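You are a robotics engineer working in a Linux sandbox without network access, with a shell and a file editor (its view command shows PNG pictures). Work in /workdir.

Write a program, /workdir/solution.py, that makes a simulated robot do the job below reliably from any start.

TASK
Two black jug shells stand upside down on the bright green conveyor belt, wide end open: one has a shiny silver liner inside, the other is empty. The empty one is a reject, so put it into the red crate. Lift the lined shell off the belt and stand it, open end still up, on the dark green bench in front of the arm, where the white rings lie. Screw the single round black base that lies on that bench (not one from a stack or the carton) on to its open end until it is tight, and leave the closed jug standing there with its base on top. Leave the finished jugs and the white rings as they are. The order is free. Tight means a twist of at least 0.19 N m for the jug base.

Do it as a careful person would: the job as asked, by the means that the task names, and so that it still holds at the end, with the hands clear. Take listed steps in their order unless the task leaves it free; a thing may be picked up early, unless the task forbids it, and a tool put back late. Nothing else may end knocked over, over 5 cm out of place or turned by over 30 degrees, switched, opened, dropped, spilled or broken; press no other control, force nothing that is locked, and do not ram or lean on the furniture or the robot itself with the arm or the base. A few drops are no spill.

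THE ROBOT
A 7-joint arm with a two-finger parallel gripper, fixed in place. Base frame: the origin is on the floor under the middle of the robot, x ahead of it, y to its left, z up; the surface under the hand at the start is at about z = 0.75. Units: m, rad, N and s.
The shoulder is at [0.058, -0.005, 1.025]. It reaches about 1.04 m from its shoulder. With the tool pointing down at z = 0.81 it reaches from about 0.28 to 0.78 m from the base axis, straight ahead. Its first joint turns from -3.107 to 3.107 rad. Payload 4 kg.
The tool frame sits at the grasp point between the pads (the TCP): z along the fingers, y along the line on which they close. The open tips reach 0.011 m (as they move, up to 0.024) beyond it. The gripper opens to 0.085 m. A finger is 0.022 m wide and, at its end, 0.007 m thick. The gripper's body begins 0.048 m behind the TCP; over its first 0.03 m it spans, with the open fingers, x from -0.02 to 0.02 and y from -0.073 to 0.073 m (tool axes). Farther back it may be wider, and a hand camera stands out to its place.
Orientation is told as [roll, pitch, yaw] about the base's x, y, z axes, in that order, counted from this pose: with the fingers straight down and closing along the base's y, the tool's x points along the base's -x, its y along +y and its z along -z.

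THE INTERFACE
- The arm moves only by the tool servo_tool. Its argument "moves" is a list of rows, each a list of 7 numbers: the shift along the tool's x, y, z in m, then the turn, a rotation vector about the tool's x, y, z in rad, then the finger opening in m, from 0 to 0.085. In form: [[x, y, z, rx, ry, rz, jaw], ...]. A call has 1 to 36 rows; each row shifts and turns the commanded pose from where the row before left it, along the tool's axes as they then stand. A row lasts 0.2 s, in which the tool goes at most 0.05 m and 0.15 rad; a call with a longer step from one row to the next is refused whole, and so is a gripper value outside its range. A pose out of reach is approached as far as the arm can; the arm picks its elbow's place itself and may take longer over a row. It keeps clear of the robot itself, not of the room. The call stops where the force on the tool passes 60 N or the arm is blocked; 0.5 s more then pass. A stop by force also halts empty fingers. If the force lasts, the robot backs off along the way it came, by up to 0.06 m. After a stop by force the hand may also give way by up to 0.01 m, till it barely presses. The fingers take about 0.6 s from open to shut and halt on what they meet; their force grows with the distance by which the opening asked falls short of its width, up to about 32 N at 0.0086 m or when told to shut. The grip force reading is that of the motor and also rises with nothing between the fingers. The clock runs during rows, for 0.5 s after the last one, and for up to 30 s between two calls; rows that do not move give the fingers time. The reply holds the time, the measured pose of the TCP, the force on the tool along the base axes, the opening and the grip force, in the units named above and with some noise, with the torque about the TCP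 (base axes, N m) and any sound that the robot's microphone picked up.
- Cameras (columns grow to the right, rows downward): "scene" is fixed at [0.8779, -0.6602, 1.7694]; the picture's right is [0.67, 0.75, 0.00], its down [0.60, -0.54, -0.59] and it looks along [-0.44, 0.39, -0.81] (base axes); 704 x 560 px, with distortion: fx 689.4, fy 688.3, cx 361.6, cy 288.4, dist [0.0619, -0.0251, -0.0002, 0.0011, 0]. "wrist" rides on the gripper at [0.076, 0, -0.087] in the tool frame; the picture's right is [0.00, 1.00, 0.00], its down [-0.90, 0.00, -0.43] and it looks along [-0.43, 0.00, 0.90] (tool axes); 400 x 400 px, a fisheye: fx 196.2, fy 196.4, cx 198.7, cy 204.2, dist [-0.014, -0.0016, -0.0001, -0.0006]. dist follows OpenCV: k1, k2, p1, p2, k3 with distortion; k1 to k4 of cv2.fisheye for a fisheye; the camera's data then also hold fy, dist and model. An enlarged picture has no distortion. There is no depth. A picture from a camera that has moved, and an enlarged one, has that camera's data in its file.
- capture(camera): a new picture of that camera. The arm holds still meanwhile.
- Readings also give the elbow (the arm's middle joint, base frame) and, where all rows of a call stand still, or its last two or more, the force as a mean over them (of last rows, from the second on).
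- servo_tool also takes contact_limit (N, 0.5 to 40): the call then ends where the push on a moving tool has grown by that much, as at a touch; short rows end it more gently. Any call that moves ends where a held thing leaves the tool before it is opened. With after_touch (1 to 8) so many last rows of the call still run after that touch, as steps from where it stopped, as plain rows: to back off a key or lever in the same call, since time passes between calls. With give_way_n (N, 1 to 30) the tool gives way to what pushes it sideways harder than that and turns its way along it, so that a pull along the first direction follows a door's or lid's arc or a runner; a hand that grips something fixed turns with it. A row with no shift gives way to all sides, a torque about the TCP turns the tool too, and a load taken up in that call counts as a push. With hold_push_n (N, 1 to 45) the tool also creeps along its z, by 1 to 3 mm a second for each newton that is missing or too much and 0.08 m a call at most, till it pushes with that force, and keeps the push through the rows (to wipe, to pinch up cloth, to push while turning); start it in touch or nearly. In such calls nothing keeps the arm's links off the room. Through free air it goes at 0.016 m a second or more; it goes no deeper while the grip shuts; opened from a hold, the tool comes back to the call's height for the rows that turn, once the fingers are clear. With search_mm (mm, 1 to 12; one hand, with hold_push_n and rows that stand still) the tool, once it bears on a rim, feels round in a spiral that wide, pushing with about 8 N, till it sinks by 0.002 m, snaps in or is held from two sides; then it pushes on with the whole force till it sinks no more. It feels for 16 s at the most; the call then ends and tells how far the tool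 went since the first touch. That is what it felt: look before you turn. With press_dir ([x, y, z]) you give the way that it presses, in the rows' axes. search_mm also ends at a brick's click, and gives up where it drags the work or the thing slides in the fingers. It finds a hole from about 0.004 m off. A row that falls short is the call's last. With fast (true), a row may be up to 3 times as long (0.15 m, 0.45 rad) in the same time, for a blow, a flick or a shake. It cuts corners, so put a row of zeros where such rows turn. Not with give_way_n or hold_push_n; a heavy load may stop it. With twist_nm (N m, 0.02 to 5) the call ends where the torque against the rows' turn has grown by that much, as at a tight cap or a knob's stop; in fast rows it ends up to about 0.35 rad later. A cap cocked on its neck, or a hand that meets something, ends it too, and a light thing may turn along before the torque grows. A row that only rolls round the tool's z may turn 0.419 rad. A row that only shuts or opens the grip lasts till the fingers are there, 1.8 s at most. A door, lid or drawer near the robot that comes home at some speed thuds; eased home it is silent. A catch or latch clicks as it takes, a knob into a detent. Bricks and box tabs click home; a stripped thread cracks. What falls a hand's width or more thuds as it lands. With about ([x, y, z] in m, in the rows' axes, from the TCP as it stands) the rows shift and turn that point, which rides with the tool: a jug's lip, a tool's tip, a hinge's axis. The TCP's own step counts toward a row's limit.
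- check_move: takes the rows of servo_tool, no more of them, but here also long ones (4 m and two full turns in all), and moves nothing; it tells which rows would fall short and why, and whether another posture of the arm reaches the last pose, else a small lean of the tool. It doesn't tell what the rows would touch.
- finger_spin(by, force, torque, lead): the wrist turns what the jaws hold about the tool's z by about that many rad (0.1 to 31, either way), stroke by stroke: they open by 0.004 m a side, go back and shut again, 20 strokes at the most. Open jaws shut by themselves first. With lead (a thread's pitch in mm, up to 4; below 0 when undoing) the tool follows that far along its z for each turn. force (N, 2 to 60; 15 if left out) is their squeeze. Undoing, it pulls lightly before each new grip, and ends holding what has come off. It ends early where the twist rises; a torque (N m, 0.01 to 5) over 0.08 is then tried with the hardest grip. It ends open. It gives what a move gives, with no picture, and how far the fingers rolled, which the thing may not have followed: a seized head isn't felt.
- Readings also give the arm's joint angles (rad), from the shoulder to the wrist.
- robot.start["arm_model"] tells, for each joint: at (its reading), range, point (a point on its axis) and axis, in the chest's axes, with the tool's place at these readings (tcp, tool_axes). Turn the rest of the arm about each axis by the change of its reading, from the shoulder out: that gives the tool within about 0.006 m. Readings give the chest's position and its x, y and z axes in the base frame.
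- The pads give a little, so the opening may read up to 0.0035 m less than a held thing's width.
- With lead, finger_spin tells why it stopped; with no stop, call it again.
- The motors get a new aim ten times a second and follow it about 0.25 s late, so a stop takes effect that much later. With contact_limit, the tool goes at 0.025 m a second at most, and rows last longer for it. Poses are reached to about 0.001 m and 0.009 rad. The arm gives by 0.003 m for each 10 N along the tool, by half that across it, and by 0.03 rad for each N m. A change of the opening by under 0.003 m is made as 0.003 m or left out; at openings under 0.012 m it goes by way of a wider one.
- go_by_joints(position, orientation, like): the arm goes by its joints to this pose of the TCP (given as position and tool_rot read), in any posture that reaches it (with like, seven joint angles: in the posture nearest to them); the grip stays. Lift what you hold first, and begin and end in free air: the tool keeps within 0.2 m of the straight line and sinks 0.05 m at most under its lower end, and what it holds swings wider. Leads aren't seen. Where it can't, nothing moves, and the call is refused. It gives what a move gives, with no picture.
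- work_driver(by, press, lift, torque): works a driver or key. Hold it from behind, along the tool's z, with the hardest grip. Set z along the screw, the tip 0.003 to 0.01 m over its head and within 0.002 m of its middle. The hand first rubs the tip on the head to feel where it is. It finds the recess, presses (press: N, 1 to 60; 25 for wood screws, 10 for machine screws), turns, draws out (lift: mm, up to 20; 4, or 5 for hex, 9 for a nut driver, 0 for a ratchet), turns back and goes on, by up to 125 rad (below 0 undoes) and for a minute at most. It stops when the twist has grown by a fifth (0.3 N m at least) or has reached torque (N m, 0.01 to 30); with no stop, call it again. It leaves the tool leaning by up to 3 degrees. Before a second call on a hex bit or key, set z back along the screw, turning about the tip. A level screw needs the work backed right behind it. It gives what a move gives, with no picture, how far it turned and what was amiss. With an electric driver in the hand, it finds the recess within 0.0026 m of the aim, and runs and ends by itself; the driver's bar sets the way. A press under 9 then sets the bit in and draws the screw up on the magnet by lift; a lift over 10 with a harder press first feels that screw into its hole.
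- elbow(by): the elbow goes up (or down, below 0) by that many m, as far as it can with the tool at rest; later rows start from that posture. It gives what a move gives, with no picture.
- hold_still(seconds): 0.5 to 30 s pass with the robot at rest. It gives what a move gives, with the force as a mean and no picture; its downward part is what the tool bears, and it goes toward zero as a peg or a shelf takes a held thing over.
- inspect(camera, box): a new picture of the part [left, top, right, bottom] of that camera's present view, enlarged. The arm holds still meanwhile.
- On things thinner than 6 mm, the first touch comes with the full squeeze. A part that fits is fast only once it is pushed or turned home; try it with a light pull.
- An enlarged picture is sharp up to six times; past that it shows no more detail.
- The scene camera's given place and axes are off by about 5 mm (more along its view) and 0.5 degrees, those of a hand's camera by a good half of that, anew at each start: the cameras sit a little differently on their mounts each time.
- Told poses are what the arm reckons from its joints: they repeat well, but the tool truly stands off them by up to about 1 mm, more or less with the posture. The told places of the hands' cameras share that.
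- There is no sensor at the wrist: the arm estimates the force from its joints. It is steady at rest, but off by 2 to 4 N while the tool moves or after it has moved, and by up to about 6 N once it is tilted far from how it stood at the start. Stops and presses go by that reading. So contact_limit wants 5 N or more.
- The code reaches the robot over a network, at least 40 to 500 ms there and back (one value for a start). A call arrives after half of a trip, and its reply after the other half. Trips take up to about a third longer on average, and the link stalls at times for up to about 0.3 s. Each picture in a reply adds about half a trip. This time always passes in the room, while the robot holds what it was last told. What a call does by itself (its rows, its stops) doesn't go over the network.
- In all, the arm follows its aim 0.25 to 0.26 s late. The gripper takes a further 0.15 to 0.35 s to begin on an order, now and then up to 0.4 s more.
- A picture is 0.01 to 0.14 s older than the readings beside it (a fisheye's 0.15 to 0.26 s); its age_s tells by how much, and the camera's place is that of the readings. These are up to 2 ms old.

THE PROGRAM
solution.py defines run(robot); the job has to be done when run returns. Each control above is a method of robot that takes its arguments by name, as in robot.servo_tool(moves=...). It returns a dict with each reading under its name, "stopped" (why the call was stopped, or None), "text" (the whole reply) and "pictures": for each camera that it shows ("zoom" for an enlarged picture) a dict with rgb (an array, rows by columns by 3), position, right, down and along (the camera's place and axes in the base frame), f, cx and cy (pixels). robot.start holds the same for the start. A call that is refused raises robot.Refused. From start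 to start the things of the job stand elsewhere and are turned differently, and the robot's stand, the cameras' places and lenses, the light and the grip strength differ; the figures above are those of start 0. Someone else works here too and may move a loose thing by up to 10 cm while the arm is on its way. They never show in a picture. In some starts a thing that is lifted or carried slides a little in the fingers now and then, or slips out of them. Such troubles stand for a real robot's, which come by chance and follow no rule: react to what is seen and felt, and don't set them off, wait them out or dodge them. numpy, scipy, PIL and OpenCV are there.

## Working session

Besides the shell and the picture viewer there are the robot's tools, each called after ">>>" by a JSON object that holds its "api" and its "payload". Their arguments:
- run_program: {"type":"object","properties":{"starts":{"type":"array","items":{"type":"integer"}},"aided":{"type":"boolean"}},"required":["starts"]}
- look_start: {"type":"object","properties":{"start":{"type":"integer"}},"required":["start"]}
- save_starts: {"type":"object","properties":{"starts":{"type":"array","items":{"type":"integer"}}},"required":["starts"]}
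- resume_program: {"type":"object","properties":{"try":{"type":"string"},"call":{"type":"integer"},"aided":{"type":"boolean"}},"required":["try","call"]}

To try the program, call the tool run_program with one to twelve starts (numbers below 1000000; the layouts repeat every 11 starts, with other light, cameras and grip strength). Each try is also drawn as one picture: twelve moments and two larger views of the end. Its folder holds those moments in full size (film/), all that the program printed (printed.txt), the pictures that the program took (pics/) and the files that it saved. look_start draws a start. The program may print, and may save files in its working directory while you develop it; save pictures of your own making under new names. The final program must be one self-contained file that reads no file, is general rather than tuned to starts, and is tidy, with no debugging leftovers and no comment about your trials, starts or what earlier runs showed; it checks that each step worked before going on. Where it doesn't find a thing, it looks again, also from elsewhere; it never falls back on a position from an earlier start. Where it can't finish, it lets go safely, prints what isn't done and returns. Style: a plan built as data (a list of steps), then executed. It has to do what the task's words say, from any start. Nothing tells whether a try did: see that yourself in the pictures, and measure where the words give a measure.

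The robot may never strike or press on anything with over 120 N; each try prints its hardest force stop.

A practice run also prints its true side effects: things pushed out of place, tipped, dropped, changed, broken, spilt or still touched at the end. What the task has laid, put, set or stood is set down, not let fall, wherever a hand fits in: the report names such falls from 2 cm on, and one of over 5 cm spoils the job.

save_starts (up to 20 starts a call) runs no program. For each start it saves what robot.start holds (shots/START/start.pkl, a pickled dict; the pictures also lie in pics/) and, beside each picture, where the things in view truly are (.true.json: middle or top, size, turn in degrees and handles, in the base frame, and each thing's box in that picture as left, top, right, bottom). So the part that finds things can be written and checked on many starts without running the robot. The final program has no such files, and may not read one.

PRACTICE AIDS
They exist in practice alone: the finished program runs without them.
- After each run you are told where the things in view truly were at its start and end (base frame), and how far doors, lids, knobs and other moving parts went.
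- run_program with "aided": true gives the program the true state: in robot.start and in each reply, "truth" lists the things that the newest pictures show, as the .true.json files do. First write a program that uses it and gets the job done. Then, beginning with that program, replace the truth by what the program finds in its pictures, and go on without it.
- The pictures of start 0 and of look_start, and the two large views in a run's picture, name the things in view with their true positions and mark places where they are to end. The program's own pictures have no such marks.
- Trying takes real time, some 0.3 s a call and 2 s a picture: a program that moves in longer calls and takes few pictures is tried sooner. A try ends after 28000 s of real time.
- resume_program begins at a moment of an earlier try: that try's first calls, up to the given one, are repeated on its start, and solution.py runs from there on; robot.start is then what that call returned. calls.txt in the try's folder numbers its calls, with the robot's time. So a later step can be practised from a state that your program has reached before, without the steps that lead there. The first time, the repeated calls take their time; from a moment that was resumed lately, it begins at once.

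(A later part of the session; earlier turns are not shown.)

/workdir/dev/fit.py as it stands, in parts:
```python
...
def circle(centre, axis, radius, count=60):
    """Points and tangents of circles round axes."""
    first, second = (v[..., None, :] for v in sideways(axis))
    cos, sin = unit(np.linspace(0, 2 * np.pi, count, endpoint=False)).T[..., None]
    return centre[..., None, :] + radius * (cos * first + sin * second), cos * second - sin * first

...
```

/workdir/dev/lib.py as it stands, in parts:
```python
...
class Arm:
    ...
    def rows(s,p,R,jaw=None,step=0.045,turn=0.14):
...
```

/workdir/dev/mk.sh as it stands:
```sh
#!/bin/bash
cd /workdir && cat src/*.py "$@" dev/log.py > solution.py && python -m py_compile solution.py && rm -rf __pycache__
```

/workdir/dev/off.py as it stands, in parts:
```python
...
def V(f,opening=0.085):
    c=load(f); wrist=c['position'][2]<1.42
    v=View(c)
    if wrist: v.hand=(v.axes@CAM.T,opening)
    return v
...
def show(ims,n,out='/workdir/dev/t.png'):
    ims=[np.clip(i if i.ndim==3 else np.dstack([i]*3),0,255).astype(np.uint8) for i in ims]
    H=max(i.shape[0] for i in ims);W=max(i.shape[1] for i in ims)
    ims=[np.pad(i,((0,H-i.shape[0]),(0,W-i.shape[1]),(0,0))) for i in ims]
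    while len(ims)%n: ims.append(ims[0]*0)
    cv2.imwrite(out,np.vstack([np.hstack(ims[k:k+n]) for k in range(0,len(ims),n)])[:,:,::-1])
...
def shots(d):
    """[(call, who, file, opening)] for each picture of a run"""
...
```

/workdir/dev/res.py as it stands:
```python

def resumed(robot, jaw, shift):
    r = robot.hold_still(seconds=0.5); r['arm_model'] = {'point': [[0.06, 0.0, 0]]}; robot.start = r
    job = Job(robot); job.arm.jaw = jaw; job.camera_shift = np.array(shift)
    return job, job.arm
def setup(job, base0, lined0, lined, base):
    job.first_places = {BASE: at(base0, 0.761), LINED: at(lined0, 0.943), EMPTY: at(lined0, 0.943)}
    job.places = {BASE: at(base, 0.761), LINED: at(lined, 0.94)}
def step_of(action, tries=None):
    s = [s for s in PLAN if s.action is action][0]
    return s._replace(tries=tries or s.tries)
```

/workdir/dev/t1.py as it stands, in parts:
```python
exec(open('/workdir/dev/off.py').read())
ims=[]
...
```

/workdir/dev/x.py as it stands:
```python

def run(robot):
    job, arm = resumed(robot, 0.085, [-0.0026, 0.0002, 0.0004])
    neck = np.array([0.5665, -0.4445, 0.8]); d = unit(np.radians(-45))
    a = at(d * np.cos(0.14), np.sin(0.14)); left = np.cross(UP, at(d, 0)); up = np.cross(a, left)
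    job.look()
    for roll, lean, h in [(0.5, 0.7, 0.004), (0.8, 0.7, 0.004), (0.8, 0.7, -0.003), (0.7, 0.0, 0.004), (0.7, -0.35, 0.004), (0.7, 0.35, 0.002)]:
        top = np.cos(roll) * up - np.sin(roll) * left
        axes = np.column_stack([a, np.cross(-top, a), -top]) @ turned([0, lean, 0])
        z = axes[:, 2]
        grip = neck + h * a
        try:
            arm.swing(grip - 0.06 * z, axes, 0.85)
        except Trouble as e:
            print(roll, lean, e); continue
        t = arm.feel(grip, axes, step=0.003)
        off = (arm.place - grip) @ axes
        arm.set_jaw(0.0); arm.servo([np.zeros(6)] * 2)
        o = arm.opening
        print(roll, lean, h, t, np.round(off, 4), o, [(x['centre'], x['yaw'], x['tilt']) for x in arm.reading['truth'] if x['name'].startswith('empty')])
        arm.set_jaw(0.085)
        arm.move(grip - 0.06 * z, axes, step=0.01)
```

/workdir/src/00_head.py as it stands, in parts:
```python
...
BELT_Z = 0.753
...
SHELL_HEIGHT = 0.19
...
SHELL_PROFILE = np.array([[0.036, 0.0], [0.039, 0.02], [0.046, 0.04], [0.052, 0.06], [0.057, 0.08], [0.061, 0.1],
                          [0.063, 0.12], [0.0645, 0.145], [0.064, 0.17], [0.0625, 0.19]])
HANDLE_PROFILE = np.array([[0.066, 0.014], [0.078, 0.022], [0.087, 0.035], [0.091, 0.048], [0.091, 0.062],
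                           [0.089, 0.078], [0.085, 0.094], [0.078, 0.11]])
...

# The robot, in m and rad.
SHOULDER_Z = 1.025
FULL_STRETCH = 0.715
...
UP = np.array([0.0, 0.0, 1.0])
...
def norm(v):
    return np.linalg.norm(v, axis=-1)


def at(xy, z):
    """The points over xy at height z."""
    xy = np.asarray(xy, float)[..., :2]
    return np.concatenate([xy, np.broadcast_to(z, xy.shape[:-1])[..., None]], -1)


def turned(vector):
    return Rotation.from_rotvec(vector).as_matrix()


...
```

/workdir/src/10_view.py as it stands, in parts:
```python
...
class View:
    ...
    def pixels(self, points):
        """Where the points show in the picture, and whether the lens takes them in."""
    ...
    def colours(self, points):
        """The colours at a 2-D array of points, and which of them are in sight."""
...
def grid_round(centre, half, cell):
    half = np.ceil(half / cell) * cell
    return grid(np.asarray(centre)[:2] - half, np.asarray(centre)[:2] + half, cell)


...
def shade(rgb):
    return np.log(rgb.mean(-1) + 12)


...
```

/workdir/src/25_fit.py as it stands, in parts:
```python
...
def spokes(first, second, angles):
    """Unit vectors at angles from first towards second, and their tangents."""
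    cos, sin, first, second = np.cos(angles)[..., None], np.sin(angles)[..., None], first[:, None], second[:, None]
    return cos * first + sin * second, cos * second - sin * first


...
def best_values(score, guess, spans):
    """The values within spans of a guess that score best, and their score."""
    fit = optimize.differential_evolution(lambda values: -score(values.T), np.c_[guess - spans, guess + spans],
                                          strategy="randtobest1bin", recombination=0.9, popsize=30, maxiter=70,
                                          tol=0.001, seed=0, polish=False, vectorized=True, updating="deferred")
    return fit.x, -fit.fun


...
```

>>> {"api": "resume_program", "payload": {"try": "039_start149", "call": 175, "aided": true}}

```text
start 149: the program ran to its end; ended at 323 s after 25 calls; force stops 0; side effects: none; picture: runs/043_start149/film.png
truly, at the start (base frame, m): empty jug shell middle [0.68, -0.346, 0.848], turned -135.0 degrees; reject crate middle [0.565, -0.008, 0.82], turned 60.0 degrees; jug shell middle [0.534, -0.484, 0.848], turned 15.0 degrees; near bench top [0.218, -0.359, 0.75], turned -135.0 degrees; silicone seal ring middle [0.23, -0.252, 0.752], turned -135.0 degrees; silicone seal ring middle [0.293, -0.672, 0.925], turned 23.0 degrees
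truly, at the end (base frame, m): empty jug shell middle [0.673, -0.518, 0.805], turned -160.0 degrees; reject crate middle [0.565, -0.008, 0.82], turned 60.0 degrees; jug shell middle [0.245, -0.417, 0.845], turned -149.0 degrees; silicone seal ring middle [0.414, -0.297, 0.752], turned -95.0 degrees; jug base middle [0.231, -0.426, 0.938], turned -171.0 degrees; vacuum jug middle [0.289, -0.656, 0.855], turned -76.0 degrees; vacuum jug's liner middle [0.293, -0.672, 0.847], turned 23.0 degrees; silicone seal ring middle [0.293, -0.672, 0.925], turned 23.0 degrees; vacuum jug middle [0.385, -0.754, 0.855], turned -98.0 degrees; vacuum jug's liner middle [0.383, -0.77, 0.847], turned -51.0 degrees; silicone seal ring middle [0.383, -0.77, 0.925], turned -51.0 degrees; silicone seal ring middle [0.23, -0.252, 0.752], turned -135.0 degrees; silicone seal ring middle [0.313, -0.126, 0.752], turned -115.0 degrees
truly, parts that move: pressure screw turns from 0 (shut) to 900 (open) degrees: 0 at the start, 0 to 0 on the way, 0 at the end
0.5 0.7 0.004 False [ 0.0135 -0.017  -0.0057] 0.0689 [([0.662, -0.502, 0.806], -150.0, 79)]
0.8 0.7 stopped in row 5: the arm was blocked (forearm on something outside)
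0.8 0.7 stopped in row 3: the arm was blocked (forearm on something outside)
0.7 0.0 0.004 False [ 0.0012 -0.0008 -0.0022] 0.0488 [([0.663, -0.512, 0.808], -163.0, 75)]
0.7 -0.35 the arm does not reach the place
0.7 0.35 0.002 False [-0.0001 -0.0001  0.0008] 0.0 [([0.673, -0.518, 0.805], -160.0, 82)]
```

```bash
cd /workdir && sed -i 's/for roll, lean, h in .*/for roll, lean, h in [(0.55, 0.0, 0.002), (0.7, 0.0, 0.002), (0.55, 0.25, 0.002), (0.4, 0.0, -0.002), (0.55, -0.14, 0.008)]:/' dev/x.py && dev/mk.sh dev/res.py dev/x.py
```

```text
(no output)
```

>>> {"api": "resume_program", "payload": {"try": "039_start149", "call": 175, "aided": true}}

```text
start 149: the program ran to its end; ended at 338 s after 33 calls; force stops 0; side effects: none; picture: runs/044_start149/film.png
truly, at the start (base frame, m): empty jug shell middle [0.68, -0.346, 0.848], turned -135.0 degrees; reject crate middle [0.565, -0.008, 0.82], turned 60.0 degrees; jug shell middle [0.534, -0.484, 0.848], turned 15.0 degrees; near bench top [0.218, -0.359, 0.75], turned -135.0 degrees; silicone seal ring middle [0.23, -0.252, 0.752], turned -135.0 degrees; silicone seal ring middle [0.293, -0.672, 0.925], turned 23.0 degrees
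truly, at the end (base frame, m): empty jug shell middle [0.683, -0.523, 0.805], turned -155.0 degrees; reject crate middle [0.565, -0.008, 0.82], turned 60.0 degrees; jug shell middle [0.258, -0.397, 0.845], turned -142.0 degrees; silicone seal ring middle [0.414, -0.297, 0.752], turned -95.0 degrees; vacuum jug middle [0.289, -0.656, 0.855], turned -76.0 degrees; pressure screw middle [0.246, -0.407, 0.938], turned to 0.0 degrees (shut 0.0, open 900.0); jug base middle [0.246, -0.407, 0.938], turned -164.0 degrees; vacuum jug's liner middle [0.293, -0.672, 0.847], turned 23.0 degrees; silicone seal ring middle [0.293, -0.672, 0.925], turned 23.0 degrees; vacuum jug middle [0.385, -0.754, 0.855], turned -98.0 degrees; vacuum jug's liner middle [0.383, -0.77, 0.847], turned -51.0 degrees; silicone seal ring middle [0.383, -0.77, 0.925], turned -51.0 degrees; silicone seal ring middle [0.23, -0.252, 0.752], turned -135.0 degrees; silicone seal ring middle [0.313, -0.126, 0.752], turned -115.0 degrees
truly, parts that move: pressure screw turns from 0 (shut) to 900 (open) degrees: 0 at the start, 0 to 0 on the way, 0 at the end
0.55 0.0 0.002 False [ 0.0002 -0.0005 -0.0009] 0.0827 [([0.645, -0.503, 0.805], -144.0, 81)]
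0.7 0.0 0.002 False [ 0.     -0.0002 -0.    ] 0.0801 [([0.647, -0.505, 0.807], -146.0, 77)]
0.55 0.25 0.002 False [-0.0004 -0.0002  0.0004] 0.0792 [([0.652, -0.508, 0.805], -142.0, 82)]
0.4 0.0 -0.002 False [-0.0006 -0.0003  0.0012] 0.0 [([0.683, -0.523, 0.805], -155.0, 82)]
0.55 -0.14 0.008 False [ 0.0002 -0.      0.0007] 0.0 [([0.683, -0.523, 0.805], -155.0, 82)]
```

```bash
cd /workdir && python - <<'E'
p='src/00_head.py'; s=open(p).read()
s=s.replace('''
# The robot, in m and rad.''','''
# A fallen shell rests on its belly and its handle: the height of its mouth, and the slopes of its axis and handle.
FALLEN_MOUTH = 0.047
FALLEN_TILT = 0.14
FALLEN_ROLL = 0.5

# The robot, in m and rad.''')
open(p,'w').write(s)
E
cat > src/27_fallen.py <<'E'


# ---------------------------------------------------------------- measuring a fallen shell

def fallen_axes(direction):
    """The axes of a fallen shell: x from its mouth to its wide end, y level."""
    return turned(np.asarray(direction)[..., None] * UP) @ turned([0.0, -FALLEN_TILT, 0.0])


def fallen_outline(rows, eye, margin):
    """Points a margin outside a fallen shell's outline as seen from an eye, for rows of mouth and direction."""
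    axis, mouth = fallen_axes(rows[:, 3])[..., 0], rows[:, :3]
    side = np.cross(axis, eye - mouth)
    side /= norm(side)[:, None]
    radii, heights = SHELL_PROFILE[1:-1].T
    points = []
    for radius, height, angle in [(r, h, a) for r, h in zip(radii, heights) for a in (0.0, np.pi)]:
        pass
E
cat > /tmp/a.py <<'E'
exec(open('/workdir/dev/off.py').read())
sh=np.array([-0.0026,0.0002,0.0004])
fs=sorted(glob.glob('/workdir/runs/041_start149/pics/*wrist.png'))+sorted(glob.glob('/workdir/runs/042_start149/pics/*wrist.png'))[:1]
views=[V(f) for f in fs]
for v in views: v.eye=v.eye+v.hand[0]@sh
def frame(p): return turned(p[3]*UP)@turned([0,-p[4],0])
def flank(v,p,h,offs):
    a=frame(p)[:,0]; c=p[:3]+h[:,None]*a; side=np.cross(a,v.eye-p[:3]); d=norm(side); side/=d; toward=np.cross(side,a)
    out=[]
    for s in (-1,1):
        r=np.interp(h,SHELL_PROFILE[:,1],SHELL_PROFILE[:,0])[None]+offs[:,None]
        slope=np.gradient(np.interp(h,SHELL_PROFILE[:,1],SHELL_PROFILE[:,0]),h)
        k=np.clip((r+slope*((v.eye-c)@a))/d,-1,1)
        pts=c+r[...,None]*(s*np.sqrt(1-k**2)[...,None]*side+k[...,None]*toward)
        out.append(v.colours(pts))
    return out
h=np.array([0.003,0.01,0.02,0.04,0.06,0.08,0.1,0.12,0.145,0.17,0.185]); offs=np.arange(-0.012,0.012,0.0002)
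def edges(p):
    R=[]
    for v in views:
        for rgb,seen in flank(v,p,h,offs):
            g=ndimage.gaussian_filter1d(rgb[...,0]+rgb[...,1],3,axis=0,order=1); e=offs[g.argmax(0)]; e[(g.max(0)<3)|~seen.all(0)]=np.nan; R.append(e)
    return np.array(R)
p=np.array([0.5665,-0.4445,0.8,np.radians(-45),0.14])
def cost(q):
    E=edges(np.array([*(p[:3]+frame(p)@[0,q[0],q[1]]),p[3]+10*q[2],p[4]+10*q[3]])); D=E-np.nanmedian(E,0)
    return np.mean(np.minimum(np.nan_to_num(np.abs(D),nan=0.003),0.003))
r=optimize.minimize(cost,np.zeros(4),method='Nelder-Mead',options=dict(initial_simplex=np.vstack([np.zeros(4),0.004*np.eye(4)]),xatol=1e-4,fatol=1e-6)); q=r.x
p=np.array([*(p[:3]+frame(p)@[0,q[0],q[1]]),p[3]+10*q[2],p[4]+10*q[3]]); print(p,r.fun)
E=edges(p); print(np.round(E*1000,1)); print(np.interp(h,SHELL_PROFILE[:,1],SHELL_PROFILE[:,0])+np.nanmedian(E,0))
ims=[]
for v in views:
    im=cv2.resize(255*(v.rgb/255)**0.6,None,fx=2,fy=2); F=frame(p)
    ang=np.linspace(0,6.28,30)
    P=[p[:3]+hh*F[:,0]+rr*(np.cos(ang)[:,None]*F[:,1]+np.sin(ang)[:,None]*F[:,2]) for rr,hh in SHELL_PROFILE[[0,-1]]]
    P.append(p[:3]+HANDLE_PROFILE[:,1:]*F[:,0]+HANDLE_PROFILE[:,:1]*(np.cos(0.5)*F[:,1]-np.sin(0.5)*F[:,2]))
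    u,w,_=v.pixels(np.vstack(P))
    for a,b in zip(u,w): cv2.circle(im,(int(2*a+1),int(2*b+1)),2,(255,255,0),-1)
    ims.append(cv2.resize(im[0:600,150:750],(420,420),interpolation=cv2.INTER_AREA))
show(ims,3)
E
python /tmp/a.py 2>&1 | grep -v Warn
```

```text
[ 0.5667 -0.4438  0.8024 -0.8069  0.0978] 0.0014563636363636371
[[-1.  -0.4  5.6 -0.6 -0.2 -0.6  nan  nan  nan  nan  0.4]
 [-0.8 -3.6 -8.   1.4  0.8  0.6 -0.6 -0.2 -0.2  0.   0.4]
 [ 0.8  1.4  9.8  0.8 11.   9.6  1.6 -0.6 -0.6 -0.2  0.4]
 [ 8.   nan 11.   2.2  0.6  0.2 -0.4  0.   0.   0.8  1.2]
 [ nan  5.2  5.6  3.8  2.4  1.4  9.2  0.  -0.4 -0.4  0. ]
 [ 1.6  1.2  9.6  1.   nan  nan  nan  nan  nan  nan  nan]
 [ 4.8  4.   nan  nan  nan  1.8  8.   0.2  0.   0.   0.6]
 [ 0.4  2.2 -1.6  2.2  nan  nan  nan  7.8 -0.2  0.2  1.8]
 [-0.4  0.4  1.8  0.8  0.6  0.2 -0.2  0.4  0.8  1.4  nan]
 [-6.4  8.6  5.8  0.8 -0.4  7.2 -1.  -1.4 -1.  -0.6  nan]]
[0.0369 0.0389 0.0446 0.047  0.0526 0.058  0.0608 0.063  0.0643 0.064  0.0633]
```

View /workdir/dev/t.png

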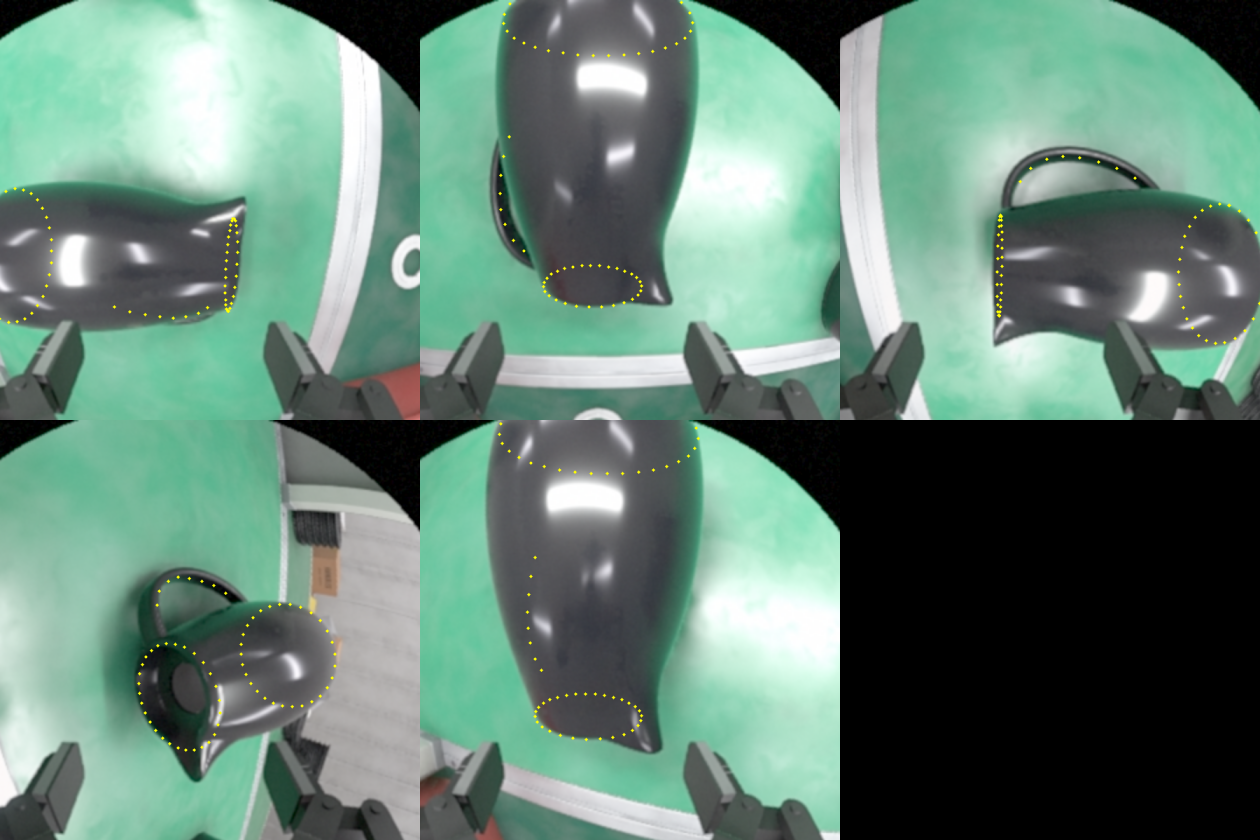

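```bash
cd /workdir && cat > src/27_fallen.py <<'E'


# ---------------------------------------------------------------- measuring a fallen shell

def fallen_axes(direction):
    """The axes of a fallen shell: x from its neck to its wide end, y level."""
    return turned(np.asarray(direction)[..., None] * UP) @ turned([0.0, -FALLEN_TILT, 0.0])


def fallen_outline(rows, eye, margin):
    """The outline of a fallen shell, grown by a margin, as seen from an eye; rows hold its neck and its direction."""
    neck, axis = rows[:, :3], fallen_axes(rows[:, 3])[..., 0]
    side = np.cross(axis, eye - neck)
    distance, along = norm(side)[:, None], np.sum((eye - neck) * axis, -1, keepdims=True)
    radii, heights = SHELL_PROFILE[2:-1].T
    flank = np.arcsin(np.clip((radii + np.gradient(radii, heights) * (along - heights)) / distance, -1, 1))
    end = np.linspace(0.8, np.pi - 0.8, 5)
    angles = np.hstack([flank, np.pi - flank, np.sign(along) * end, np.sign(SHELL_HEIGHT - along) * end])
    radii = np.r_[radii + margin, radii + margin, np.repeat(SHELL_PROFILE[[0, -1], 0], len(end))]
    heights = np.r_[heights, heights, np.repeat([-margin, SHELL_HEIGHT + margin], len(end))]
    out, _ = spokes(side / distance, np.cross(side / distance, axis), angles)
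    return neck[:, None] + heights[:, None] * axis[:, None] + radii[:, None] * out


def fallen_likeness(views, rows, margin):
    """How much of the outline is darker inside than outside, for each row."""
    total, count = 0, 0
    for view in views:
        inner, inner_seen = view.colours(fallen_outline(rows, view.eye, -margin))
        outer, outer_seen = view.colours(fallen_outline(rows, view.eye, margin))
        seen = inner_seen & outer_seen
        total, count = total + (seen * np.tanh(2 * (shade(outer) - shade(inner)))).mean(-1), count + seen.mean(-1)
    return total / np.maximum(count, 0.7 * len(views))


def fit_fallen(views, values):
    """The neck and the direction of a fallen shell near these values, or None."""
    for margin, spans in (0.01, [0.04, 0.04, 0.001, 0.4]), (0.003, [0.008, 0.008, 0.004, 0.08]):
        values, _ = best_values(lambda rows: fallen_likeness(views, rows, margin), values, np.array(spans))
    DBG("fallen", values, fallen_likeness(views, values[None], 0.008)[0])
    return values if fallen_likeness(views, values[None], 0.008)[0] > 0.65 else None


def find_fallen(views, places):
    necks = at(places, BELT_Z + FALLEN_NECK).reshape(-1, 3)
    rows = [np.column_stack([necks, np.full(len(necks), turn)]) for turn in np.radians(np.arange(0, 360, 15))]
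    scores = np.hstack([fallen_likeness(views, some, 0.018) for some in rows])
    return fit_fallen(views, np.vstack(rows)[scores.argmax()])


def handle_side(views, values):
    """1 if the handle lies on the side of the fallen shell's y axis, else -1."""
    x, y, z = fallen_axes(values[3]).T

    def darkness(side):
        out = np.cos(FALLEN_ROLL) * side * y - np.sin(FALLEN_ROLL) * z
        handle = values[:3] + HANDLE_PROFILE @ np.array([out, x])
        readings = [view.colours(np.array([handle + 0.002 * out, handle + 0.02 * out])) for view in views]
        return np.mean([shade(rgb[1]) - 2 * shade(rgb[0]) for rgb, _ in readings])

    return max((1, -1), key=darkness)
E
sed -i 's/^FALLEN_MOUTH = 0.047/FALLEN_NECK = 0.048/; s/^FALLEN_TILT = 0.14/FALLEN_TILT = 0.12/; s/the height of its mouth/the height of its neck/' src/00_head.py
cat > /tmp/a.py <<'E'
exec(open('/workdir/dev/off.py').read())
def DBG(*a): print('   ',*a)
def views_of(fs,sh,o=0.085):
    vs=[V(f,o) for f in fs]
    for v in vs:
        if v.hand: v.eye=v.eye+v.hand[0]@sh
    return vs
sh=np.array([-0.0026,0.0002,0.0004])
for v in views_of(sorted(glob.glob('/workdir/runs/041_start149/pics/*wrist.png'))+sorted(glob.glob('/workdir/runs/042_start149/pics/*wrist.png'))[:1],sh):
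    f=fit_fallen([v],np.array([0.575,-0.435,0.801,-0.6])); print(f is not None and handle_side([v],f))
for r,n,g in (('039_start149',170,[0.51,-0.405]),('039_start146',377,[0.605,0.045])):
    S=[s for s in shots(r) if s[0]>n and s[1].startswith('look<l')][:3]; vs=views_of([s[2] for s in S],sh*0,0.024); t=time.time()
    f=find_fallen(vs,grid_round(g,0.33,0.015)); print(r,[s[0] for s in S],f is not None and handle_side(vs,f),time.time()-t)
print('on bench'); S=[s for s in shots('037_start139') if s[0]>99 and 'look_round' in s[1]][:3]; vs=views_of([s[2] for s in S],sh*0,0.024); f=find_fallen(vs,grid_round([0.26,-0.39],0.33,0.015)); print([s[0] for s in S], f is not None and handle_side(vs,f))
print('none'); S=[s for s in shots('039_start148') if s[0]>161 and 'look_round' in s[1]][:3]; vs=views_of([s[2] for s in S],sh*0,0.024); find_fallen(vs,grid_round([0.51,-0.45],0.33,0.015))
for r,g in (('039_start147',[0.66,-0.1]),('039_start150',[0.5,-0.45])):
    S=shots(r)[:3]; find_fallen(views_of([s[2] for s in S],sh*0),grid_round(g,0.33,0.015))
E
python /tmp/a.py
```

```text
    fallen [ 0.5686 -0.4425  0.7983 -0.8173] 0.9352879285812378
1
    fallen [ 0.5691 -0.4431  0.7978 -0.8437] 0.7588437983864232
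1
    fallen [ 0.5655 -0.4392  0.8007 -0.8277] 0.8593992392222086
1
    fallen [ 0.5668 -0.4448  0.7963 -0.796 ] 0.5884718461470171
False
    fallen [ 0.5648 -0.4495  0.8022 -0.7642] 0.9326604291012413
1
    fallen [ 0.5637 -0.4476  0.798   5.4924] 0.6830645175207231
039_start149 [172, 178, 184] 1 1.8319590091705322
    fallen [0.6481 0.085  0.8025 0.0947] 0.5270416396004814
039_start146 [379, 385, 391] False 1.8259625434875488
on bench
    fallen [ 0.3024 -0.3749  0.7979  0.2144] 0.7864909172058105
[104, 107, 110] 1
none
    fallen [ 0.7089 -0.3383  0.8057  5.9425] 0.5990039166950045
    fallen [0.6086 0.1154 0.7962 0.2546] 0.48013670103890566
    fallen [ 0.5815 -0.2764  0.7973  5.6199] 0.49831520943414603
```

```bash
cd /workdir && cat > /tmp/b.py <<'E'
exec(open('/tmp/a.py').read().split("for v in views_of(sorted")[0])
ims=[]
def draw(v,f):
    im=cv2.resize(255*(v.rgb/255)**0.7,None,fx=2,fy=2); u,w,_=v.pixels(fallen_outline(np.array([f]),v.eye,0.0)[0]); seen=v.colours(fallen_outline(np.array([f]),v.eye,0.0))[1][0]
    for a,b,s in zip(u,w,seen): cv2.circle(im,(int(2*a+1),int(2*b+1)),3,(255,255,0) if s else (255,0,0),-1)
    ims.append(cv2.resize(im,(420,420),interpolation=cv2.INTER_AREA))
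for r,n,f in (('039_start149',170,[ 0.5637,-0.4476,0.798,5.4924]),('039_start146',377,[0.6481,0.085,0.8025,0.0947])):
    S=[s for s in shots(r) if s[0]>n and s[1].startswith('look<l')][:3]
    for v in views_of([s[2] for s in S],sh*0,0.024): draw(v,f); print(fallen_likeness([v],np.array([f]),0.008))
show(ims,3)
E
python /tmp/b.py
```

```text
[0.784]
[0.]
[0.7429]
[0.7643]
[0.2569]
[0.2341]
```

View /workdir/dev/t.png

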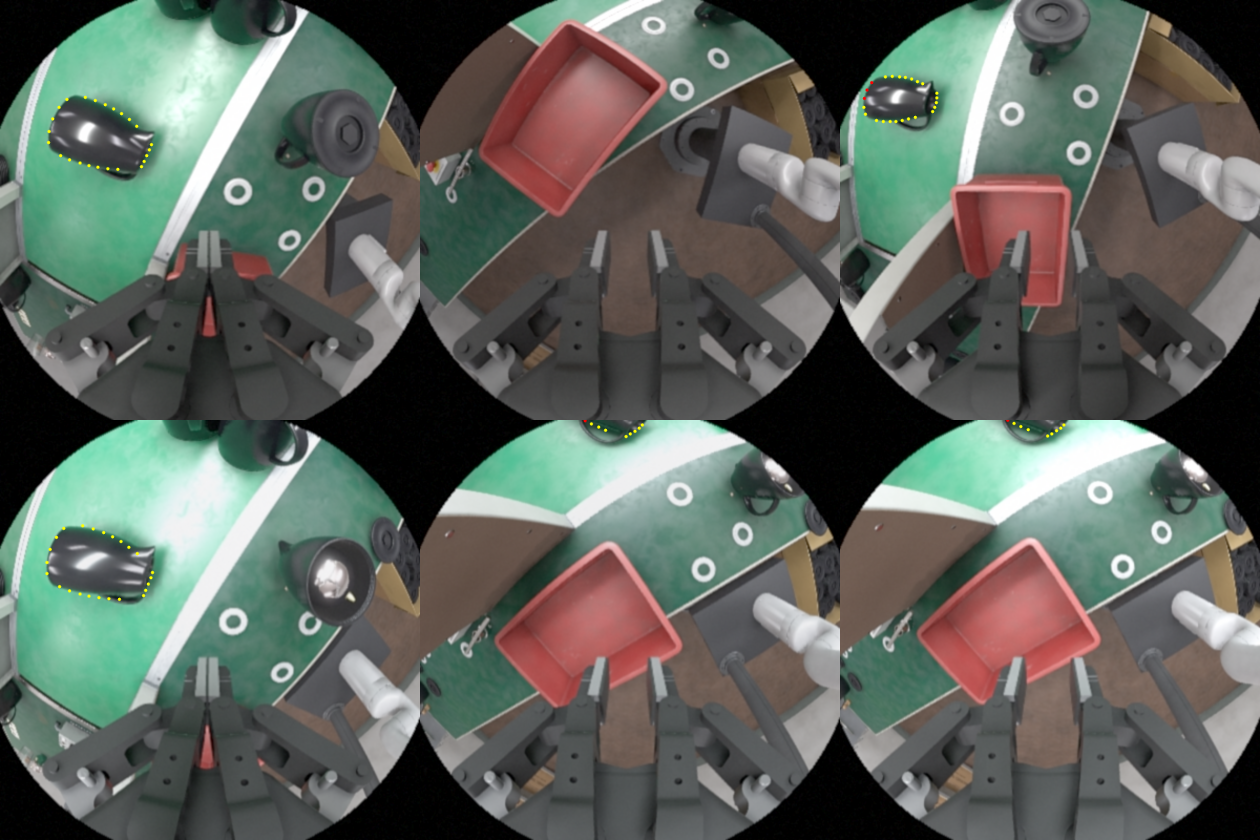

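```bash
cd /workdir && cat > /tmp/b.py <<'E'
exec(open('/tmp/a.py').read().split("for v in views_of(sorted")[0])
ref=np.array([0.565,-0.442,0.801,-0.807]); F=fallen_axes(ref[3])
vs=views_of(sorted(glob.glob('/workdir/runs/041_start149/pics/*wrist.png'))[:3]+sorted(glob.glob('/workdir/runs/042_start149/pics/*wrist.png'))[:1],sh)
def like(views, rows, margin, kind):
    total, count = 0, 0
    for view in views:
        inner, a = view.colours(fallen_outline(rows, view.eye, -margin)); outer, b = view.colours(fallen_outline(rows, view.eye, margin)); seen=a&b
        d=shade(outer)-shade(inner)
        c={'t2':np.tanh(2*d),'t1':np.tanh(d),'lin':np.tanh((outer-inner).mean(-1)/60)}[kind]
        total, count = total + (seen*c).mean(-1), count + seen.mean(-1)
    return total / np.maximum(count, 0.7 * len(views))
for kind in ('t2','t1','lin'):
  for last in (0.002,0.001):
    out=[]
    for v in vs:
        values=np.array([0.575,-0.435,0.801,-0.6])
        for margin, spans in (0.01, [0.04, 0.04, 0.001, 0.4]), (last, [0.008, 0.008, 0.004, 0.08]):
            values, s = best_values(lambda rows: like([v], rows, margin,kind), values, np.array(spans))
        side=np.cross(F[:,0],v.eye-ref[:3]); side/=norm(side); e=values[:3]-ref[:3]
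        out.append((np.round(1000*np.array([e@F[:,0],e@side,e@np.cross(side,F[:,0])]),1).tolist(),round(float(like([v],values[None],0.008,kind)[0]),2)))
    print(kind,last,out)
E
python /tmp/b.py
```

```text
t2 0.002 [([1.5, 0.3, -3.2], 0.94), ([2.5, -3.0, -2.6], 0.75), ([-1.1, -2.7, 1.2], 0.86), ([2.1, 0.1, -3.3], 0.88)]
t2 0.001 [([0.9, 0.3, -2.4], 0.94), ([3.5, -2.2, -1.1], 0.75), ([0.0, -4.4, 0.5], 0.86), ([1.7, 0.4, -2.5], 0.87)]
t1 0.002 [([1.2, 0.3, -2.8], 0.73), ([2.4, -2.9, -2.8], 0.64), ([-0.4, -3.5, 0.2], 0.71), ([1.2, 0.4, -3.9], 0.7)]
t1 0.001 [([0.9, 0.2, -2.7], 0.73), ([3.3, -2.2, -1.5], 0.63), ([0.3, -4.2, 0.3], 0.72), ([1.9, 0.4, -2.4], 0.7)]
lin 0.002 [([1.2, 0.2, -2.7], 0.86), ([3.5, -1.1, -0.3], 0.73), ([-1.1, -2.6, 1.3], 0.81), ([2.1, 0.2, -2.7], 0.82)]
lin 0.001 [([0.7, 0.3, -1.9], 0.86), ([2.7, -1.9, -1.3], 0.73), ([-0.1, -4.0, 1.0], 0.82), ([1.6, 0.4, -2.2], 0.81)]
```

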